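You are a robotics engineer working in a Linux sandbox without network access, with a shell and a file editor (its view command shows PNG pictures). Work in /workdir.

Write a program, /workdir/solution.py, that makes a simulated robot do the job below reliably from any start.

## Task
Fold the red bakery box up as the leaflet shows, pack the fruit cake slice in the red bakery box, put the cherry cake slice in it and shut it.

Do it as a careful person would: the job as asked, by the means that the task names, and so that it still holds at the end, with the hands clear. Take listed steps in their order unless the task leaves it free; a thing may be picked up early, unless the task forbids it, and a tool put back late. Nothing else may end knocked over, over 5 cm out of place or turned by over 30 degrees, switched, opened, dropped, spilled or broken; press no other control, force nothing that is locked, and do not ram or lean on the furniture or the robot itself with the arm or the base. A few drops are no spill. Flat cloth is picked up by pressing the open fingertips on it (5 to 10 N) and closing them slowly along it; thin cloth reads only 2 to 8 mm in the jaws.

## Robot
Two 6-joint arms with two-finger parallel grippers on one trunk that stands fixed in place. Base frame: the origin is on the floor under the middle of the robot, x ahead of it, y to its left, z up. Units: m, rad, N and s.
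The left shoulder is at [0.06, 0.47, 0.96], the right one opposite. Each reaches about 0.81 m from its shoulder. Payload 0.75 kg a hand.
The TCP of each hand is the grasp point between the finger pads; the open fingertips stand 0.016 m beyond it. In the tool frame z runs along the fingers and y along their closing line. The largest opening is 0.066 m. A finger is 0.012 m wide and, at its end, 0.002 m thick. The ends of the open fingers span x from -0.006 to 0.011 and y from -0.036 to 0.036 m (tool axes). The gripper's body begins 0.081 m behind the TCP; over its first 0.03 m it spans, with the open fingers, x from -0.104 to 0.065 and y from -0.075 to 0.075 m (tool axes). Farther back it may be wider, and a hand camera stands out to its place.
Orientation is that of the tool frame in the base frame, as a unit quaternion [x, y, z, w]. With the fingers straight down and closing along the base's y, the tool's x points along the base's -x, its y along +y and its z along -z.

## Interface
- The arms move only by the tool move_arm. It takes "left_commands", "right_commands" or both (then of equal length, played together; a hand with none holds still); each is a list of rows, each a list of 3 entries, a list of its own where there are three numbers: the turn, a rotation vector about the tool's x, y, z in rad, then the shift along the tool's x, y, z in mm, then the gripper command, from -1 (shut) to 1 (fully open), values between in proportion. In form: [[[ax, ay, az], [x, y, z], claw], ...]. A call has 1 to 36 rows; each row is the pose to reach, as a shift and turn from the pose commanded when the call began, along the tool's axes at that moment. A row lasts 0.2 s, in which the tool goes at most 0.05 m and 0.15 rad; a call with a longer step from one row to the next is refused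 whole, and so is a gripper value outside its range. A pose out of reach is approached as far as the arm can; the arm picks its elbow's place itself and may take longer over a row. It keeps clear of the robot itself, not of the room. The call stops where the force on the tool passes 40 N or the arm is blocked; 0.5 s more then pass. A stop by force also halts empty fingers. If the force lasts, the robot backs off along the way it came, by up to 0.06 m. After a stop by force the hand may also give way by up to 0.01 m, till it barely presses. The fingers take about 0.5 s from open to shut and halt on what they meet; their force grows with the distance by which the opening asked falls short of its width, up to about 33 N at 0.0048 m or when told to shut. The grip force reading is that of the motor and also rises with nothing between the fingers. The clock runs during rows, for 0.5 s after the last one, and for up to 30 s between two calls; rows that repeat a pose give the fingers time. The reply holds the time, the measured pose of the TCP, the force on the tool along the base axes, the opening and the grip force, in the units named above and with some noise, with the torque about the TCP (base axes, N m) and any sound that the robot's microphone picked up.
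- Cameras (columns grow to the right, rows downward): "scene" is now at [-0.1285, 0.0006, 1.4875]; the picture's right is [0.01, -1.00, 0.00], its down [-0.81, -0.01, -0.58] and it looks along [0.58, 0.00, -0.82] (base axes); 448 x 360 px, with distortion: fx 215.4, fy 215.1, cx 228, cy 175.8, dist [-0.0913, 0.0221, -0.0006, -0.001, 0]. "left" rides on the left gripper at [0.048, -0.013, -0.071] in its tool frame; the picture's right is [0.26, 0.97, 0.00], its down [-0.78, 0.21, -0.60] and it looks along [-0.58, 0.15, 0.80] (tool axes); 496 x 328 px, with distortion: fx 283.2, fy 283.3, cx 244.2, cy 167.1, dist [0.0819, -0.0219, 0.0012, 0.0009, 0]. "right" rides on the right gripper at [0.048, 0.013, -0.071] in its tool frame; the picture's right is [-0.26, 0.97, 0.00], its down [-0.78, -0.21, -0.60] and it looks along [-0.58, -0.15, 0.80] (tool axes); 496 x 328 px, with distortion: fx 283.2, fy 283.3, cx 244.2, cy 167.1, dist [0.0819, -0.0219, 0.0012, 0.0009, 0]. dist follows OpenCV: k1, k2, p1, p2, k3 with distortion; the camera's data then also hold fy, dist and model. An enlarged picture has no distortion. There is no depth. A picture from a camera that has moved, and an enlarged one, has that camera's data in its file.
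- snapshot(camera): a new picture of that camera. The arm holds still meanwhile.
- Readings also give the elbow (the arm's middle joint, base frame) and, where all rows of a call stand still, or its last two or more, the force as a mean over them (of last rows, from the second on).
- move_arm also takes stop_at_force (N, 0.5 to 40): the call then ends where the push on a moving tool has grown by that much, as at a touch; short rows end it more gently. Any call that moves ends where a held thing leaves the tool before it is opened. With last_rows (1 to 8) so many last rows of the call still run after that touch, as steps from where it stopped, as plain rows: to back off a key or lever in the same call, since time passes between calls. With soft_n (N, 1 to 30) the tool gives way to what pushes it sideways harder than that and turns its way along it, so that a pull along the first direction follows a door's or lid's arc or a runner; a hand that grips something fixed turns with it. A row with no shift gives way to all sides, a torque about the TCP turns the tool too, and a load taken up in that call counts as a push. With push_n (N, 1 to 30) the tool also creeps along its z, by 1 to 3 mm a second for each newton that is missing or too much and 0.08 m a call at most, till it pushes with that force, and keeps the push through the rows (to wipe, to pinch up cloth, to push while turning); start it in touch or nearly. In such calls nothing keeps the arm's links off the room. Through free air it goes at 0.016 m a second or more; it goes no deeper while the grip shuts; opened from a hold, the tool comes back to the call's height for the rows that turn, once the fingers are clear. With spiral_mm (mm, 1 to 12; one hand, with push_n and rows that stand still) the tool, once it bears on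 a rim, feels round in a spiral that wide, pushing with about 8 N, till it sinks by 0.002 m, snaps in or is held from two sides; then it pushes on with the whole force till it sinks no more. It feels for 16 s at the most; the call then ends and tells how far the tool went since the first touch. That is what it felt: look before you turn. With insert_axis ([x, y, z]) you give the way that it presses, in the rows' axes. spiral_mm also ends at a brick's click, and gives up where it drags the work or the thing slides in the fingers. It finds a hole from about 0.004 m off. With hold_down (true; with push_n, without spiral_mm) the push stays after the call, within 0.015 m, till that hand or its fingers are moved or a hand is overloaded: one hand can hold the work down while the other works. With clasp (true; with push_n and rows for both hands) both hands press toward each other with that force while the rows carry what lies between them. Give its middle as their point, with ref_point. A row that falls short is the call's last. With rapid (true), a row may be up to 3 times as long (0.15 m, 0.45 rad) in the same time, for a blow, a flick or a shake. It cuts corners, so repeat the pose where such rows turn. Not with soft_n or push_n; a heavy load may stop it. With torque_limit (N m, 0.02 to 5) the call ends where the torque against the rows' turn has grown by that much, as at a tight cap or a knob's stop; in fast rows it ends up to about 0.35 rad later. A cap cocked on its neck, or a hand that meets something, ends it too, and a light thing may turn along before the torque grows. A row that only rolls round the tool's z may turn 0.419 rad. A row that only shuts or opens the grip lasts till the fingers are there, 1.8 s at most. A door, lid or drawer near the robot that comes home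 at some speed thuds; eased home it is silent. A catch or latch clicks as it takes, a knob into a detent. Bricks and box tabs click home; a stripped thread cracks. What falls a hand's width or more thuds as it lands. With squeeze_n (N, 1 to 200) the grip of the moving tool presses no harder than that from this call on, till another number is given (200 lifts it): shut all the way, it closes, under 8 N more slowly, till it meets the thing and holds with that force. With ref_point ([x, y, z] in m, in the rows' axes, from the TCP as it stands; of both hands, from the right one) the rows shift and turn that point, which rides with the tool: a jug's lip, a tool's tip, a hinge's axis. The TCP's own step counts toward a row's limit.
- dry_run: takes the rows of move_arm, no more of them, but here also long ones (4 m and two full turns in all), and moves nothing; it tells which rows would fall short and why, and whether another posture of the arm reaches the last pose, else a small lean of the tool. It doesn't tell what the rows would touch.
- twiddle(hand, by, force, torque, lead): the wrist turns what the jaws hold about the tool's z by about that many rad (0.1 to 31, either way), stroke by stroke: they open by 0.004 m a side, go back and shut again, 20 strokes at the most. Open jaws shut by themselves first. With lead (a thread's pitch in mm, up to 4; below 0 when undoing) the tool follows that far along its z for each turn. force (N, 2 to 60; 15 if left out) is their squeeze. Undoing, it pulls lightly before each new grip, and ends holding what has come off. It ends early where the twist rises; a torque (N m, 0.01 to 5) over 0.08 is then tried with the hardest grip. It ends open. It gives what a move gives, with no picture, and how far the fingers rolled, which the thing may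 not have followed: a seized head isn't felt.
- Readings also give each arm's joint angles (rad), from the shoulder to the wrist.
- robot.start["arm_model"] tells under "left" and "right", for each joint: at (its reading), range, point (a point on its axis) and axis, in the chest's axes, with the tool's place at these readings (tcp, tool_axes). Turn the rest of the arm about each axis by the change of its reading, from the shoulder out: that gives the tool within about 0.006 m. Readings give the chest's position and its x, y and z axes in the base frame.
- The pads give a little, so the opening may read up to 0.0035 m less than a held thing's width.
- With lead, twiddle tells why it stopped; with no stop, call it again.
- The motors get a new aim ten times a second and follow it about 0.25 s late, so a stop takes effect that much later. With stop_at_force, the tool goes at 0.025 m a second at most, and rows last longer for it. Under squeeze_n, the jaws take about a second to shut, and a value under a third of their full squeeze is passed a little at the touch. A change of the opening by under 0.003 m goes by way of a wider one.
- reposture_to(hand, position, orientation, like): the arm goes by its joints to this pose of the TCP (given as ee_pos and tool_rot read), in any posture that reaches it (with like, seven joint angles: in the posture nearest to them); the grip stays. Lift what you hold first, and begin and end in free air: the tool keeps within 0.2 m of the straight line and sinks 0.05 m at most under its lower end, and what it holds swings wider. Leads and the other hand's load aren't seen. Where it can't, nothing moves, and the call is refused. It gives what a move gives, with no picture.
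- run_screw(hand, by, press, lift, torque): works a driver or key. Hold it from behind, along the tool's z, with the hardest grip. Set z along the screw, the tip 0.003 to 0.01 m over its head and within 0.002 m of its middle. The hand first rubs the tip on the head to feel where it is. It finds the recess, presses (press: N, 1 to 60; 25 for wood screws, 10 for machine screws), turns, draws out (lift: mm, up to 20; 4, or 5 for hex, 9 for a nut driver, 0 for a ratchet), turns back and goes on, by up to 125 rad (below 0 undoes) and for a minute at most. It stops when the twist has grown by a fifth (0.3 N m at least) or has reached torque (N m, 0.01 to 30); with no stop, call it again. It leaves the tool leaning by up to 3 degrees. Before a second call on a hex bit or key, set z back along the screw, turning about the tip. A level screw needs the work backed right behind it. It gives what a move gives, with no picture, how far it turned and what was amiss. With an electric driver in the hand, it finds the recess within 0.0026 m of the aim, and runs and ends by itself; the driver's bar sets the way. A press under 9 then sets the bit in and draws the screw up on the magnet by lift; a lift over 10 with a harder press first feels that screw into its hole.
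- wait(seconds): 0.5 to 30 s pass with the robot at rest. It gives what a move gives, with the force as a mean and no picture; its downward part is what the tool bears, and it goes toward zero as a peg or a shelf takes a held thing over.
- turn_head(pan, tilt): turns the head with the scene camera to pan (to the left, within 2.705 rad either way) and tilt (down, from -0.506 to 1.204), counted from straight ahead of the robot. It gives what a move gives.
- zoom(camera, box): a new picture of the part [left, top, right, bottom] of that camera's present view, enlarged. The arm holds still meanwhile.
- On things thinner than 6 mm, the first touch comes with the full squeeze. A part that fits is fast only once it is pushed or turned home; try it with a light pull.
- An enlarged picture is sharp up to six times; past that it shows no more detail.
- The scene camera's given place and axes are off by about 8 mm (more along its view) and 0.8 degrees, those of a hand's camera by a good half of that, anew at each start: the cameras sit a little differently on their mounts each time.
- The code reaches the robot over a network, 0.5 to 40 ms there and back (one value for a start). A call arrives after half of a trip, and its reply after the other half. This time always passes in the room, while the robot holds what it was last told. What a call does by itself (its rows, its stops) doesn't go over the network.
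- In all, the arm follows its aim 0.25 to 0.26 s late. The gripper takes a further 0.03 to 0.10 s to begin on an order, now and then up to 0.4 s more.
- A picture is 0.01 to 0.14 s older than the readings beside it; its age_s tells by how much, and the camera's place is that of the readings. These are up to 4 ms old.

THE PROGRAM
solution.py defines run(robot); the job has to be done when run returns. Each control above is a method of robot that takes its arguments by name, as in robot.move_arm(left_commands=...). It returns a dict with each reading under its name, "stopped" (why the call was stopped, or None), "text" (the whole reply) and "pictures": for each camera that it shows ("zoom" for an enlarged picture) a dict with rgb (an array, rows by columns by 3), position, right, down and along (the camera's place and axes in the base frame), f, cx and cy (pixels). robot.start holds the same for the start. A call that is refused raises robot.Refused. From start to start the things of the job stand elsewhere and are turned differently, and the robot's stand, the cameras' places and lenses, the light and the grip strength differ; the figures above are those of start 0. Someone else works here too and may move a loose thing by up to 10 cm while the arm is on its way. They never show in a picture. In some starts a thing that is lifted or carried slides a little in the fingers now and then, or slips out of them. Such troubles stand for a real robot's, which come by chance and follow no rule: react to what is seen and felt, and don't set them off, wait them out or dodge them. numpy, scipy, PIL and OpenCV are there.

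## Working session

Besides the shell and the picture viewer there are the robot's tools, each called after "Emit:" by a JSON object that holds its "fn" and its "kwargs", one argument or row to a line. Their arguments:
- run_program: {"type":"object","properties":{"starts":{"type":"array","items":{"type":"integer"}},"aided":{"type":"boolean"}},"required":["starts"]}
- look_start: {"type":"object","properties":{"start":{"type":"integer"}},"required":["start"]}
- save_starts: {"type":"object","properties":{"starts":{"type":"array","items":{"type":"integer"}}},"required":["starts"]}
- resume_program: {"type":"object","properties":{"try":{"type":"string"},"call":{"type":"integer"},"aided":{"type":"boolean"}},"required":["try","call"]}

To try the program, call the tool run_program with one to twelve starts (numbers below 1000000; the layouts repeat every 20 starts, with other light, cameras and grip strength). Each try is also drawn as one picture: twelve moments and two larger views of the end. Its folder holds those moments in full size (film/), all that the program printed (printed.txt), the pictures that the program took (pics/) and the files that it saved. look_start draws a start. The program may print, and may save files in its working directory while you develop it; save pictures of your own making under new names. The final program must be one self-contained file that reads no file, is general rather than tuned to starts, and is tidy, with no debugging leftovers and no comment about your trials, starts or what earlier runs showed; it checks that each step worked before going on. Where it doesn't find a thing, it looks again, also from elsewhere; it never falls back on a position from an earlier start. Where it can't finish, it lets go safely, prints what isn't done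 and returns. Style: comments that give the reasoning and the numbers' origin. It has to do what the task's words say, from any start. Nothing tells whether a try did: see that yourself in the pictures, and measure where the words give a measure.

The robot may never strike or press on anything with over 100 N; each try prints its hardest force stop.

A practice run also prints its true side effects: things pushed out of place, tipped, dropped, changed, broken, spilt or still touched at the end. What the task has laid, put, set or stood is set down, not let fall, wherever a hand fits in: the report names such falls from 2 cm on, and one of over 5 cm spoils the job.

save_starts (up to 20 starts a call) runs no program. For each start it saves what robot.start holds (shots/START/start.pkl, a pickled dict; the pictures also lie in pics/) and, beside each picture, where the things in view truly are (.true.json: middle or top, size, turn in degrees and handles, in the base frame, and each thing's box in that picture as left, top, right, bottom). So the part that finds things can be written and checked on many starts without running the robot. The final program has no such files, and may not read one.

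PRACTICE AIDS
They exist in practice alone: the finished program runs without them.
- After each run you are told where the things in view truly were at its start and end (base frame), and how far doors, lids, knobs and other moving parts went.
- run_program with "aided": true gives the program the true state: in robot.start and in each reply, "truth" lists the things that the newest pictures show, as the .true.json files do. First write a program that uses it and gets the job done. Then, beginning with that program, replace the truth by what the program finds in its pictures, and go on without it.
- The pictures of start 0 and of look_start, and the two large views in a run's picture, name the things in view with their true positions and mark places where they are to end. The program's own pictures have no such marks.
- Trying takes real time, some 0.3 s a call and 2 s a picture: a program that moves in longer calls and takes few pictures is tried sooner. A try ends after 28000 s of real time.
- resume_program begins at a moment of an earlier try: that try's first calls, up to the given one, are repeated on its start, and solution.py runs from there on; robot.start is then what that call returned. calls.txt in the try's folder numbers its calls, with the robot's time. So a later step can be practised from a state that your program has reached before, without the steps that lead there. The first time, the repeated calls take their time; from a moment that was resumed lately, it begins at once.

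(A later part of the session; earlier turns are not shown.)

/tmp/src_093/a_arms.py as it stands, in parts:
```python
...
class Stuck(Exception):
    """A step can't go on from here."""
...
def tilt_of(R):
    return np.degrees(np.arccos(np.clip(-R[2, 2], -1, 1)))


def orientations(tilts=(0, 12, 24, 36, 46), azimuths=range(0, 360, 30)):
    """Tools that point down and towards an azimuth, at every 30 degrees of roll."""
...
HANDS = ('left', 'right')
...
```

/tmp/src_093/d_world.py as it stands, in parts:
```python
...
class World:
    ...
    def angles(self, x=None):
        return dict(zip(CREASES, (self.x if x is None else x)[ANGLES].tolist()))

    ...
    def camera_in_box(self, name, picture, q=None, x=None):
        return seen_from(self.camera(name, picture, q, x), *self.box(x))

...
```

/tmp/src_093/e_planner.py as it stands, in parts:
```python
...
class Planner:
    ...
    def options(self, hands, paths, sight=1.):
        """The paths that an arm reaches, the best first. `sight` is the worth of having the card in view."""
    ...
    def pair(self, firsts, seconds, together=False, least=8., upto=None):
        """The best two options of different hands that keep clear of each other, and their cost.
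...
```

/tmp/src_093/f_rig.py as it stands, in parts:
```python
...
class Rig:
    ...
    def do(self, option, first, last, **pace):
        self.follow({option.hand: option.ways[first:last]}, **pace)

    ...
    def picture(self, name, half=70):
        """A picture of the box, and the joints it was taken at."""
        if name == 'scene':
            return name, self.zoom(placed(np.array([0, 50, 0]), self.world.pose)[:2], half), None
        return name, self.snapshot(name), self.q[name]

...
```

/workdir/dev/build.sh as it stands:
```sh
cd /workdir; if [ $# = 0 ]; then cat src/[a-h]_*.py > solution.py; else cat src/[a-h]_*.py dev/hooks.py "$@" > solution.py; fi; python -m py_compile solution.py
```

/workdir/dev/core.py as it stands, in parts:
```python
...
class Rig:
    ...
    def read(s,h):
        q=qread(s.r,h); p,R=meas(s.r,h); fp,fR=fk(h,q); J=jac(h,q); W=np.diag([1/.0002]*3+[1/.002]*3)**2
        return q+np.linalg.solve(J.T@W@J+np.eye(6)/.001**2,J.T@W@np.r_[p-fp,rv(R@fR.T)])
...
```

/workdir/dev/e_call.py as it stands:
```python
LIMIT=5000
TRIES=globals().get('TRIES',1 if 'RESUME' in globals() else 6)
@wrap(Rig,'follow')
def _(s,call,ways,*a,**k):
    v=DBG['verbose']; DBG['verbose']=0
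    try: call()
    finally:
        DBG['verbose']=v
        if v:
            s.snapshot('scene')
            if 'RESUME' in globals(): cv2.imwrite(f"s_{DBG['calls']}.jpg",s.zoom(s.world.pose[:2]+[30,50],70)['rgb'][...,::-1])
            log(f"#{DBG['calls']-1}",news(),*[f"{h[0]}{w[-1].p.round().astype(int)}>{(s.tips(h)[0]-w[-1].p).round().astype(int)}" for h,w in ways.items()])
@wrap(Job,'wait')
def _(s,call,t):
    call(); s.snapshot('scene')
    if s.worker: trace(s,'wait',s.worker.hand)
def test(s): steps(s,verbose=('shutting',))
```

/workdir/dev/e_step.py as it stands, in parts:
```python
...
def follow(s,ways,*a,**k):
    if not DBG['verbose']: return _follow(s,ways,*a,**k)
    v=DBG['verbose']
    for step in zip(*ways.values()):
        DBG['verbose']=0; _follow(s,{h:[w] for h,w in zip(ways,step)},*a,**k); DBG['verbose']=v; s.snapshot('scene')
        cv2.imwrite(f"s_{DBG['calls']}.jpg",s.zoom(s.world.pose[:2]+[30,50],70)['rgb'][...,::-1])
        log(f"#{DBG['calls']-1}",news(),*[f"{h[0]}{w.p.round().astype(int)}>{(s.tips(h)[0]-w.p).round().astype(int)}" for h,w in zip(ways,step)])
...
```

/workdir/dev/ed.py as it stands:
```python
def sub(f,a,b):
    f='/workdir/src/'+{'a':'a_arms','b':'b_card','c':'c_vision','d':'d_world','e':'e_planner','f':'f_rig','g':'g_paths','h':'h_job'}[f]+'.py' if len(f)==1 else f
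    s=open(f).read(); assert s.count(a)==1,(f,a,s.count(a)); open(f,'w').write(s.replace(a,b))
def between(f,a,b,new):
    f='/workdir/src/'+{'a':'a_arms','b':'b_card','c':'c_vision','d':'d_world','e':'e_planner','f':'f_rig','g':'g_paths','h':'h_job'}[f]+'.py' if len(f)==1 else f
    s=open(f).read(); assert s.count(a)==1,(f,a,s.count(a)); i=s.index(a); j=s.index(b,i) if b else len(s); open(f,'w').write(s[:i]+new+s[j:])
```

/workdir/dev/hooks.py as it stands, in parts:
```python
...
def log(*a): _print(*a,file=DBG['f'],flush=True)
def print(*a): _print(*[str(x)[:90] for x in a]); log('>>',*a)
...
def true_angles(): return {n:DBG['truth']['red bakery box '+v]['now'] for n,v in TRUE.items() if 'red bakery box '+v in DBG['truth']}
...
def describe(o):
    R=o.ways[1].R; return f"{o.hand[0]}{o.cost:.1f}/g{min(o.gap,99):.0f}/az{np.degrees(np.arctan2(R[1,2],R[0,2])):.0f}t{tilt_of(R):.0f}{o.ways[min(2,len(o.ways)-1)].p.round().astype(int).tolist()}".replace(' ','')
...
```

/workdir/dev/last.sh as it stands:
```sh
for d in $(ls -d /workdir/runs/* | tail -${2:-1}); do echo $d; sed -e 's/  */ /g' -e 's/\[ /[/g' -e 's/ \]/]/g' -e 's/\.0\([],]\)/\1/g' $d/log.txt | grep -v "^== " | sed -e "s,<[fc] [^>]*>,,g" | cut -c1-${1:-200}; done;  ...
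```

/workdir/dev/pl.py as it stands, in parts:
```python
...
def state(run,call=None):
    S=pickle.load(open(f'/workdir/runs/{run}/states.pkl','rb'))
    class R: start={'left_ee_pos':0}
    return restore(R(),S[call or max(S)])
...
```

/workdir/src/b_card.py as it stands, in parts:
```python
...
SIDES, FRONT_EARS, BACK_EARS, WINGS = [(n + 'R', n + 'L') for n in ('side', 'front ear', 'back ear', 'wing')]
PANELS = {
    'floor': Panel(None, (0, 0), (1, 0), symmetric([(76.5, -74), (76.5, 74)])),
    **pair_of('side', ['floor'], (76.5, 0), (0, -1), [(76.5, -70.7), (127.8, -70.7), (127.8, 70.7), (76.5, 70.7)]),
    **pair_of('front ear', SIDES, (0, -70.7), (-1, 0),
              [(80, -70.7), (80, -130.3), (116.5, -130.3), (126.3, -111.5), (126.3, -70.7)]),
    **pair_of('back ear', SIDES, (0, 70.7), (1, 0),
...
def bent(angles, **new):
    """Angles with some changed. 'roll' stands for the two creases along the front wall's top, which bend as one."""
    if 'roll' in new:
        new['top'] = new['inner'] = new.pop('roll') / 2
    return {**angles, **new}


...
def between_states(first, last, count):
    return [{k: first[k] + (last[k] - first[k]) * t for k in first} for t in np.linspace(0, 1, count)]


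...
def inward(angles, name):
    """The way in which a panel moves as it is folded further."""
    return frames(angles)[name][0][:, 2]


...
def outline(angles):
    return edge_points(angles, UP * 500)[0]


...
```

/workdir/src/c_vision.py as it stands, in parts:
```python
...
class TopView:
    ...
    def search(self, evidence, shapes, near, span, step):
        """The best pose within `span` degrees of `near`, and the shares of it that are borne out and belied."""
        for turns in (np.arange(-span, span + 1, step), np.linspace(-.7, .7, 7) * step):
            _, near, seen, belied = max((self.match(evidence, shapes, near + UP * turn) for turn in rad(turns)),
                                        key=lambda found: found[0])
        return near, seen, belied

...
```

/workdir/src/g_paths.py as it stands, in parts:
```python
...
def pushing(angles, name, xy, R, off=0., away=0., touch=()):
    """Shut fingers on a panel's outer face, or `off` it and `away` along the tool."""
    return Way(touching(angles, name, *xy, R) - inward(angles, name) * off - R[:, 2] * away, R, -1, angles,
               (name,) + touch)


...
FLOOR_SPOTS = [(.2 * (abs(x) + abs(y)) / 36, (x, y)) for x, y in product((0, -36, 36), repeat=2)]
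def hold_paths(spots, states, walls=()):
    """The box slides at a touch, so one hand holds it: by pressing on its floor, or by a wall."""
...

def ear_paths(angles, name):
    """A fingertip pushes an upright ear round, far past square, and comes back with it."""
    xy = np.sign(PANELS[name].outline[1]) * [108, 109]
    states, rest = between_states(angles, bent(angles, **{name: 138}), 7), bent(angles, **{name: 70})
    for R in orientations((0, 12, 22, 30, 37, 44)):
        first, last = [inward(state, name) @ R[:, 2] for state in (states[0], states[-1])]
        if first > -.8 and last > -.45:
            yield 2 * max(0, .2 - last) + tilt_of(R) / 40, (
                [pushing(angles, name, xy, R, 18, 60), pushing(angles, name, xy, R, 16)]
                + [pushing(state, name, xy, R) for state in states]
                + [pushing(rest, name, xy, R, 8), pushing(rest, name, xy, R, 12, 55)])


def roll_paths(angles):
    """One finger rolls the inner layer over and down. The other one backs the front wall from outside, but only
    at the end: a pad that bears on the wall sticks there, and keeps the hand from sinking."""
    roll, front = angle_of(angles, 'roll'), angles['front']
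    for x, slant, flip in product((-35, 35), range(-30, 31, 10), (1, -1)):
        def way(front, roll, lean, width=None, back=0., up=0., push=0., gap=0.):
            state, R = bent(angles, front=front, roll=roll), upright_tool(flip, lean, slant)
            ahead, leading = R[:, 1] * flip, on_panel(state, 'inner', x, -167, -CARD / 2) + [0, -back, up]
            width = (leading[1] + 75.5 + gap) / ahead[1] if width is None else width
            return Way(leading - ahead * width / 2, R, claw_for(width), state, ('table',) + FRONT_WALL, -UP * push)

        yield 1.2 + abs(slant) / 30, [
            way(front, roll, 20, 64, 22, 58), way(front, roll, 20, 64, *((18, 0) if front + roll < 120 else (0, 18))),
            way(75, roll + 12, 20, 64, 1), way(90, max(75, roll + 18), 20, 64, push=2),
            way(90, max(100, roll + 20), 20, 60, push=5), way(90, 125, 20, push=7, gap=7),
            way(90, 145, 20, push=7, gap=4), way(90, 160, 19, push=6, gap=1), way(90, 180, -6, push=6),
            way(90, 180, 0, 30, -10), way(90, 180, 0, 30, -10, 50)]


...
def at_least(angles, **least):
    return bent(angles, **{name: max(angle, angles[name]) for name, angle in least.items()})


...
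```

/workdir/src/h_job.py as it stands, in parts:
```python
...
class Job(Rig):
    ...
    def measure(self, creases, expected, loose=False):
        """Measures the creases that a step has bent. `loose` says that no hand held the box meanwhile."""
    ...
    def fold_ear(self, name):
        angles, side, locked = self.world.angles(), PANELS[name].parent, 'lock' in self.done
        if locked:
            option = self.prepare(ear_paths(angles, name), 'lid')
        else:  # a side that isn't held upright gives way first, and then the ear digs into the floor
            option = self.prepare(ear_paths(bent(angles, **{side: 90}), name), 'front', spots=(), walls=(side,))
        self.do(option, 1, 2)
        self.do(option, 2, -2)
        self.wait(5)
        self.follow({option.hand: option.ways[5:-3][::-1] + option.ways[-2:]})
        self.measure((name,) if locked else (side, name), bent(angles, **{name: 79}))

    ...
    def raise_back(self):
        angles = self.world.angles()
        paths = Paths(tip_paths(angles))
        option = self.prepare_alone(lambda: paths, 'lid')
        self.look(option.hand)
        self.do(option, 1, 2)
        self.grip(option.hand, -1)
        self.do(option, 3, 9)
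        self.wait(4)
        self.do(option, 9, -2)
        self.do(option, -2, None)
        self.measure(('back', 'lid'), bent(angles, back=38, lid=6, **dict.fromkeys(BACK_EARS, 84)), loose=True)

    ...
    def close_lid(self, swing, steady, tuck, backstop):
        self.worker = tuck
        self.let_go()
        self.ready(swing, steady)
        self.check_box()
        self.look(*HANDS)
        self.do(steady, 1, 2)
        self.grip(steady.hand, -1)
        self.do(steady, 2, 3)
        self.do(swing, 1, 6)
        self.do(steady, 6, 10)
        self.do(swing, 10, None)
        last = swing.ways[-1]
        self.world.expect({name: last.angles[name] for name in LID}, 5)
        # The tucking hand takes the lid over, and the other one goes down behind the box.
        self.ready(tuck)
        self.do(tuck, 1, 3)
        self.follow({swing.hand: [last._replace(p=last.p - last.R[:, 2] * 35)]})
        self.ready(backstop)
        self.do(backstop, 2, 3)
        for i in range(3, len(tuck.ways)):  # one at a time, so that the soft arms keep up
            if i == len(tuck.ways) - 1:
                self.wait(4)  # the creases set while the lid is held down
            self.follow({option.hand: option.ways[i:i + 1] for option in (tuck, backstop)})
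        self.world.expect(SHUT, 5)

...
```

Emit:
{"fn": "resume_program", "kwargs": {
  "try": "runs/102_start59",
  "call": 501,
  "aided": true
}}

```text
start 59: the program ran to its end; ended at 726 s after 68 calls; force stops 1, the hardest at 40 N; side effects: none; picture: runs/107_start59/film.png
truly, at the start (base frame, m): red bakery box middle [0.437, 0.033, 0.741], turned -15.0 degrees; fruit cake slice middle [0.436, -0.326, 0.76], turned -80.0 degrees; red bakery box inside top [0.438, 0.035, 0.743], turned -15.0 degrees; cherry cake slice middle [0.526, -0.316, 0.76], turned -87.0 degrees; red bakery box left side middle [0.338, 0.06, 0.741], turned to -0.0 degrees (shut 90.0, open 0.0); red bakery box left front ear middle [0.312, -0.037, 0.741], turned to -0.0 degrees (shut 90.0, open 0.0); red bakery box front wall middle [0.411, -0.063, 0.741], turned to -0.0 degrees (shut 90.0, open 0.0); serving board middle [0.481, -0.321, 0.745], turned -83.0 degrees; red bakery box wall top middle [0.403, -0.091, 0.741], turned to -0.0 degrees (shut 90.0, open 0.0); red bakery box left back ear middle [0.365, 0.156, 0.741], turned to 0.0 degrees (shut 90.0, open 0.0); red bakery box inner wall middle [0.396, -0.118, 0.741], turned to 0.0 degrees (shut 90.0, open 0.0); red bakery box back wall middle [0.463, 0.13, 0.741], turned to -0.0 degrees (shut 90.0, open 0.0); red bakery box right side middle [0.536, 0.006, 0.741], turned to -0.0 degrees (shut 90.0, open 0.0); red bakery box right front ear middle [0.509, -0.09, 0.741], turned to -0.0 degrees (shut 90.0, open 0.0); red bakery box right back ear middle [0.561, 0.102, 0.741], turned to 0.0 degrees (shut 90.0, open 0.0); red bakery box left lid wing middle [0.4, 0.248, 0.741], turned to 0.0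 degrees (shut 90.0, open 0.0)
truly, at the end (base frame, m): red bakery box middle [0.38, -0.007, 0.741], turned 0.0 degrees; fruit cake slice middle [0.422, -0.021, 0.753], turned -90.0 degrees; red bakery box inside top [0.38, -0.006, 0.743], turned 0.0 degrees; cherry cake slice middle [0.346, -0.02, 0.753], turned -88.0 degrees; red bakery box lid flap middle [0.38, 0.126, 0.919], turned to 55.7 degrees (shut 90.0, open 0.0); red bakery box lid middle [0.38, 0.125, 0.837], turned to 44.0 degrees (shut 90.0, open 0.0); serving board middle [0.481, -0.321, 0.745], turned -83.0 degrees; red bakery box left lid wing middle [0.31, 0.107, 0.844], turned to 97.2 degrees (shut 90.0, open 0.0); red bakery box right lid wing middle [0.449, 0.107, 0.844], turned to 100.0 degrees (shut 90.0, open 0.0); red bakery box wall top middle [0.38, -0.078, 0.793], turned to 76.6 degrees (shut 90.0, open 0.0)
truly, parts that move: red bakery box left side turns from 90 (shut) to 0 (open) degrees: -0 at the start, -0 to 138.4 on the way, 88.6 at the end; red bakery box left front ear turns from 90 (shut) to 0 (open) degrees: -0 at the start, -7.8 to 137.9 on the way, 89.6 at the end; red bakery box front wall turns from 90 (shut) to 0 (open) degrees: -0 at the start, -0.2 to 90.5 on the way, 89.6 at the end; red bakery box wall top turns from 90 (shut) to 0 (open) degrees: -0 at the start, -0.6 to 91.7 on the way, 76.6 at the end; red bakery box left back ear turns from 90 (shut) to 0 (open) degrees: 0 at the start, -7.8 to 136.5 on the way, 83.7 at the end; red bakery box inner wall turns from 90 (shut) to 0 (open) degrees: 0 at the start, -0.6 to 107.1 on the way, 102.3 at the end; red bakery box back wall turns from 90 (shut) to 0 (open) degrees: -0 at the start, -1.1 to 90.8 on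 the way, 35 at the end; red bakery box right side turns from 90 (shut) to 0 (open) degrees: -0 at the start, -0 to 134.9 on the way, 88.5 at the end
```

```bash
cd /workdir && sh dev/last.sh 190 2 | tail -70
```

```text
/workdir/runs/106_start50
#404 plan l0.8/g26/az-90t48[0,218,81] r0.6/g15/az0t0[0,-71,33] r0.3/g32/az90t26[0,-34,150] l0.5/g14/az-90t15[0,93,37] 0s
#410 sideR=89 sideL=89 feR=90 feL=90 beR=82 beL=81 front=90 top=79 inner=100 back=23 lid=15 wingR=100 wingL=100 flap=56 <r 360 30 z1 -1 t0>   r[0 -71 33]>[-1 0 0]
#412 grip r[-1 -70 32] F[6 5 8] w8.3
#414 r[0 -71 33]>[-1 0 -1]
#417 beR=89 beL=89 back=86 lid=28 l[0 33 155]>[1 1 0]
#420 r[0 -135 130]>[0 1 1]
#423 back=90 lid=42 l[0 -2 135]>[1 1 1]
#427 flap=71  r[0 -34 150]>[-1 1 0]
#430 l[0 24 158]>[-1 0 0]
#434 lid=44 l[0 93 37]>[1 0 2]
#437 back=87 lid=52 flap=78 r[0 -38 136]>[-1 1 0] l[0 83 37]>[0 -2 2]
#440 lid=57 flap=98 r[0 -39 119]>[-1 1 1] l[0 83 37]>[0 -3 2]
#443 lid=60 flap=115 r[0 -39 103]>[-1 4 2] l[0 83 37]>[0 -3 2]
#446 lid=65 flap=119 r[0 -41 91]>[-1 4 4] l[0 83 37]>[0 -3 2]
#449 lid=72 r[0 -44 80]>[-1 2 3] l[0 83 37]>[0 -3 2]
#452 lid=80 flap=115 r[0 -47 66]>[-1 2 2] l[0 83 37]>[0 -3 2]
#455 lid=84 flap=94 r[0 -51 65]>[-2 1 0] l[0 84 37]>[-2 2 -2]
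#458 r[0 -57 63]>[-2 1 0] l[0 84 37]>[-2 2 -2]
#461 beR=92 back=91 lid=91 flap=90 r[0 -61 52]>[-2 1 -2] l[0 84 37]>[-2 2 -2]
#464 wait r[-1 -60 50] F[-7 -10 3] w57.7
#466 beR=89 back=88 flap=87 r[0 -61 103]>[-1 0 1] l[0 108 97]>[0 0 1]
#470 wait r[21 -424 344] F[11 4 4] w65.9
#472 t610 measured beR 82(89) back 91(88) lid 91(93) flap 88(87) [362. 29. -1.] 
END 61 609.5 {'move_arm': (23, 34), 'zoom': (21, 8), 'snapshot': (22, 11), 'wait': (2, 6)} 
/workdir/runs/107_start59
#501 plan l0.8/g23/az-90t48[0,223,72] r0.4/g15/az0t0[0,-71,33] r0.2/g32/az90t26[0,-34,150] l0.4/g15/az-90t25[0,91,37] 0s
#507 sideR=88 sideL=88 feR=90 feL=90 beR=79 beL=79 front=90 top=76 inner=103 back=21 lid=15 wingR=100 wingL=97 flap=55 <r 380 29 z1 0 t0>   r[0 -71 33]>[0 -3 0]
#509 grip r[0 -73 32] F[4 3 7] w8.4
#511 r[0 -71 33]>[0 -2 -1]
#514 beR=126 beL=126 back=47 lid=76 wingR=104 wingL=104   l[0 33 155]>[2 0 2]
#517 flap=46 r[0 -135 130]>[-1 0 0]
#520 back=58 lid=81 wingL=132 l[0 -2 135]>[1 0 2]
#524 r[0 -34 150]>[-1 -1 -1]
#527 beR=111 beL=113 lid=69 wingL=117 flap=57 l[0 24 158]>[0 -1 0]
#531 beR=91 beL=93 back=43 lid=73 wingL=108 flap=71 <r 380 6 z1 -1 t0>   l[0 91 37]>[1 0 1]
#534 beR=85 beL=85 lid=49 wingR=100 wingL=97 flap=56 <r 380 -7 z1 0 t0>   r[0 -38 136]>[-1 0 -2] l[0 81 37]>[-3 -2 -1]
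#537 r[0 -39 119]>[-3 1 -1] l[0 81 37]>[-3 -3 -1]
#540 r[0 -39 103]>[-4 4 1] l[0 81 37]>[-3 -3 -1]
#543 r[0 -41 91]>[-5 5 1] l[0 81 37]>[-2 -3 -1]
#546 r[0 -44 80]>[-4 4 2] l[0 81 37]>[-2 -3 -1]
#549 r[0 -47 66]>[-1 1 0] l[0 81 37]>[-2 -3 -1]
#552 r[0 -51 65]>[0 -2 -3] l[0 82 37]>[-1 0 -2]
#555 r[0 -57 63]>[-1 -3 -3] l[0 82 37]>[-1 1 -2]
#558 r[0 -61 52]>[-1 -3 -4] l[0 82 37]>[-1 1 -3]
#561 wait r[-1 -63 49] F[-9 -13 2] w58.2
#563 back=35 lid=45 r[0 -61 103]>[1 -1 1] l[0 106 97]>[0 0 1]
#567 wait r[-8 -421 350] F[10 4 4] w66.1
#569 t726 measured top 86(77) inner 95(102) back 29(35) lid 48(44) flap 55(56) [389. -10. 0.] 
STUCK it did not take
END 669 725.6 {'move_arm': (23, 36), 'zoom': (21, 9), 'snapshot': (22, 12), 'wait': (2, 5)} 
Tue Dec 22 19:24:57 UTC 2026
```

```bash
cd /workdir && cat > /tmp/e.py <<'E'
exec(open('/workdir/dev/ed.py').read())
between('g','def ear_paths(angles, name):','def roll_paths','''def ear_paths(angles, name):
    """A fingertip pushes an upright ear round, far past square, and comes back with it. A back ear goes farther:
    if it rests more than 10 degrees short of square, its corner digs into the rising back wall."""
    xy, rest = np.sign(PANELS[name].outline[1]) * [108, 109], bent(angles, **{name: 70})
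    for extra, most in ((0, 155), (.6, 147), (1.5, 138)) if name in BACK_EARS else ((0, 138),):
        states = between_states(angles, bent(angles, **{name: most}), 7)
        for R in orientations((0, 12, 22, 30, 37, 44)):
            first, last = [inward(state, name) @ R[:, 2] for state in (states[0], states[-1])]
            if first > -.8 and last > -.45:
                yield extra + 2 * max(0, .2 - last) + tilt_of(R) / 40, (
                    [pushing(angles, name, xy, R, 18, 60), pushing(angles, name, xy, R, 16)]
                    + [pushing(state, name, xy, R) for state in states]
                    + [pushing(rest, name, xy, R, 8), pushing(rest, name, xy, R, 12, 55)])


''')
sub('h',"""        self.measure((name,) if locked else (side, name), bent(angles, **{name: 79}))""","""        rest = .6 * option.ways[-3].angles[name] - 4
        self.measure((name,) if locked else (side, name), bent(angles, **{name: rest}))""")
sub('h',"""self.measure(('back', 'lid'), bent(angles, back=38, lid=6, **dict.fromkeys(BACK_EARS, 84)), loose=True)""","""self.measure(('back', 'lid'), at_least(angles, back=38, lid=6, **dict.fromkeys(BACK_EARS, 84)), loose=True)""")
sub('h',"""        self.do(swing, 1, 6)
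""","""        self.do(swing, 1, 6)
        camera, due = self.world.camera_in_box(*self.picture('scene')), swing.ways[5].angles
        if best_angles([camera], swing.ways[0].angles, due, ('back', 'lid'))['back'] < 62:
            self.follow({swing.hand: swing.ways[4::-1]})
            raise Stuck('the back wall has not come up')
""")
E
python /tmp/e.py; cat >> dev/hooks.py <<'E'
_best_angles=best_angles
def best_angles(cameras,before,expected,creases):
    o=_best_angles(cameras,before,expected,creases)
    if creases==('back','lid') and expected['back']>80: t=true_angles(); log('swing check',[(round(o[k]),round(t.get(k,-1))) for k in creases])
    return o
E
cat > /tmp/t1.py <<'E'
exec(open('/workdir/dev/pl.py').read())
import re
for n in (41,44,48,50,54,59):
    L=open(f'/workdir/runs/102_start{n}/log.txt').read()
    for tag,name in (('locking the front wall','back earR'),('folding back earR','back earL')):
        c=int(re.search(f'== {tag} #(\\d+)',L)[1]); s=state(f'102_start{n}',c); a=s.world.angles()
        paths=list(ear_paths(a,name)); states=[w.angles for w in paths[0][1]]; states=[states[0],states[5],states[-3],states[-1]]
        w=s.planner.options(HANDS,paths); h=s.planner.options(HANDS,hold_paths(FLOOR_SPOTS,states,('front',)),0)
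        try: c,(x,y)=s.planner.pair(w,h); print(n,name,(s.world.pose*[1,1,57.3]).round(),round(c,1),describe(x),x.ways[8].angles[name],describe(y))
        except Stuck: print(n,name,'none')
E
python /tmp/t1.py
```

```text
41 back earR [319.  94.  -3.] 1.4 l0.8/g18/az0t0[86,109,33] 155.0 r0.7/g15/az0t0[-50,-71,29]
41 back earL [319.  96.  -3.] 3.4 l2.0/g11/az-150t22[-99,109,32] 155.0 r1.5/g13/az0t0[50,-71,29]
44 back earR [378.  99.   3.] 1.5 l0.9/g18/az0t0[86,109,33] 155.0 r0.7/g16/az0t0[-50,-71,29]
44 back earL [377.  99.   4.] 2.0 l1.4/g18/az-120t37[-100,109,32] 155.0 r0.6/g20/az0t0[-50,-71,29]
48 back earR [364.  65.   3.] 1.4 l0.8/g16/az-90t12[91,109,33] 155.0 r0.7/g16/az0t0[-50,-71,29]
48 back earL [365.  64.   3.] 1.9 l1.4/g18/az-120t37[-99,109,32] 155.0 r0.6/g20/az0t0[-50,-71,29]
50 back earR [398.  76.   4.] 1.4 l0.8/g18/az0t0[87,109,33] 155.0 r0.7/g16/az0t0[-50,-71,29]
50 back earL [397.  77.   5.] 1.9 l1.5/g18/az-120t37[-100,109,32] 155.0 r0.5/g20/az0t0[-50,-71,29]
54 back earR [374. 108.   3.] 1.4 l0.7/g18/az0t0[87,109,33] 155.0 r0.8/g16/az0t0[-50,-71,29]
54 back earL [374. 108.   3.] 2.1 l1.4/g18/az-120t37[-100,109,32] 155.0 r0.8/g16/az0t0[-50,-71,29]
59 back earR [394.  88.   5.] 1.4 l1.0/g17/az-60t12[90,109,33] 155.0 r0.5/g20/az0t0[-50,-71,29]
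59 back earL [393.  88.   6.] 1.9 l1.4/g18/az-120t37[-99,109,32] 155.0 r0.5/g19/az0t0[-50,-71,29]
```

```bash
cd /workdir && cat > dev/sum.py <<'E'
import sys,glob,re
for d in sorted(glob.glob(f'/workdir/runs/{int(sys.argv[1]):03d}_*')):
    out=[];n=m=0
    for l in open(d+'/log.txt'):
        if ' plan ' in l: n+=1
        if ' moved ' in l: m+=1
        if l.startswith('>>'): out.append('!')
        if 'heard' in l: out.append('('+l.split('heard: ')[1].strip().replace('click','c').replace(', ','')[:12]+')')
        if l.startswith('=='):
            w=l.split('#')[0].split(); k={'raising sideR':'sR','raising sideL':'sL'}.get(' '.join(w[1:]),w[1][:2]+''.join(x[0]+x[-1]*(x[-1] in 'RL') for x in w[2:] if x!='the'))
            out.append(f'{k}{n}'+'m'*m); n=m=0
        if l.startswith(('STUCK','Traceback')) or 'Error' in l: out.append(l[:30].strip())
    print(d[-3:].strip('t'),' '.join(out[1:]).replace('fofeR','feR').replace('fofeL','feL').replace('fobeR','beR').replace('fobeL','beL'))
E
python dev/sum.py 102; for n in 42 52 59 48 53; do echo "-- $n"; grep -B3 -m1 "^>>" runs/102_start$n/log.txt | cut -c1-160 | head -3; done; sed -n '/^== folding the flap/,/^== packing the fruit/p' runs/102_start48/log.txt | cut -c1-150 | grep -v measured
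```

```text
41 sR3m sL2 feR1m feL1mm rafw2m (cc) lofw2 beR1 beL1 rabw1 crl1 fowR2 fowL2m fof1 pafcs1 paccs1 ! ! ! ! STUCK there is no place for th
42 sR3m ! sL4 feR1m feL1m rafw5m (cc) lofw2m beR1 beL1m rabw1 crl1 fowR2 fowL2 fof1 pafcs1 paccs1 shb1
44 sL3 sR3m feR1m feL1 rafw2 (cc) lofw2 beR1 beL1 rabw1 crl1 fowR3 fowL2 fof1 pafcs1m paccs1 ! ! ! ! STUCK there is no place for th
47 sR3 sL3 feR1m feL1 rafw2 (cc) lofw2 beR1 beL1 rabw1 crl1 fowR3 fowL2 fof1 pafcs1m paccs1 shb1
48 sR2 sL3m feR1m feL1 ! rafw4m (cc) lofw2 beR1 beL1 rabw1 crl1 fowR2 fowL2 fof1 ! ! pafcs3m paccs1 ! ! ! ! STUCK there is no place for th
50 sL2 sR2m feR1m feL1 rafw2m (cc) lofw2 beR1 beL1 rabw1 crl1 fowR2 fowL2 fof1 pafcs1m paccs1 ! ! ! ! STUCK there is no place for th
52 sR2m ! sL3 feR1m feL1 rafw2m (cc) lofw2 beR1 beL1 rabw1 crl1m fowR2 fowL3 fof1 pafcs1 paccs1 shb1
53 sR2m sL3 feR1m feL1 ! rafw4m (cc) lofw2 beR1 beL1 rabw1 crl1 fowR2 fowL2 fof1 pafcs1m paccs1 shb1
54 sR3m sL2 feR1m feL1 rafw2 (cc) lofw2 beR1 beL1 rabw1 crl1 fowR2m fowL3 fof1 pafcs1m paccs1 ! AttributeError: 'NoneType' obj
55 sL2 sR2m feR1m feL1 rafw3 (cc) lofw2 beR1 beL1 rabw1 crl1 fowR2 fowL2 fof1 pafcs1m paccs1 ! ! ! ! STUCK there is no place for th
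56 sR2m sL2 feR1m feL1 rafw2m (cc) lofw2 beR1 beL1 rabw1 crl1 fowR2 fowL2 fof1 pafcs1m paccs1 shb1
59 ! sL5 sR2m feR1m feL1 rafw4 (cc) lofw2 beR1 beL1 rabw1 crl1 fowR2 fowL2 fof1 pafcs1m paccs1 ! ! ! ! STUCK there is no place for th
-- 42
#124 t134 measured sideL 7(8) [324. 213.  57.]  <r 331 204 z2 57 t0>
#124 plan r1.8/g22/az0t32[-116,-50,15] l0.7/g30/az0t0[30,30,3] 1s
!! 134 stopped in row 5 (right hand): the force on the tool passed its limit at 40 N (the readings are from after the
-- 52
#64 plan l0.8/g27/az0t6[-102,0,3] 0s
#86 wait sideL=7 <r 395 141 z1 36 t0> l[-89   1  12] F[-10   6  14] w38.5
!! 87 stopped in row 2 (left hand): the force on the tool passed its limit at 40 N (the readings are from after the 
-- 59
#60 t64 measured sideL 7(7) [461.  25. -15.]  <r 452 26 z1 -15 t0>
#60 plan l0.5/g21/az0t40[-117,0,17] r1.1/g33/az90t24[30,0,5] 0s
!! 71 stopped in row 5 (left hand): the force on the tool passed its limit at 40 N (the readings are from after the 
-- 48
== folding front earL #175 t210 real 327
#175 plan r0.4/g36/az90t40[0,-170,17] l0.0/g30/az0t0[0,0,3] 0s
!! 185 stopped in row 5 (right hand): the force on the tool passed its limit at 40 N (the readings are from after the
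-- 53
#198 t235 measured front -1(-0) top 6(7) inner 6(4) [347. 130.   5.] front=-0 top=7 inner=4
#198 plan r2.4/g12/az90t40[-25,-170,17] l0.7/g27/az-120t12[0,30,4] 172s
!! 209 stopped in row 6 (right hand): the force on the tool passed its limit at 40 N (the readings are from after the
== folding the flap #443 t592 real 1003
#448 cherry [620. -30. -65.] 10 
#449 fruit [542. -74. -58.] 10 
#458 moved l0.3/g25/az0t0[-76,0,27] [360.  40.  -2.] [364.  41.  -2.]  <r 359 30 z1 -2 t0>
#449 plan r2.4/g16/az80t17[182,-108,20] 10s
#480 cherry [619. -31. -66.] 10 
#481 fruit [543. -72. -62.] 10 
#481 plan r2.5/g16/az76t17[183,-106,20] 0s
#503 cherry [618. -30. -65.] 10 
#504 fruit [538. -66. -56.] 10 
#504 plan r2.4/g16/az82t17[179,-100,20] 0s
#517 cherry [621. -30. -66.] 10  <f 388 33 z13 -92 t0>
#518 fruit [392.  41. -92.] 3.0 
== packing the fruit cake slice #518 t667 real 1087
```

```bash
cd /workdir && sh dev/build.sh dev/e_call.py
```

```text
(no output)
```

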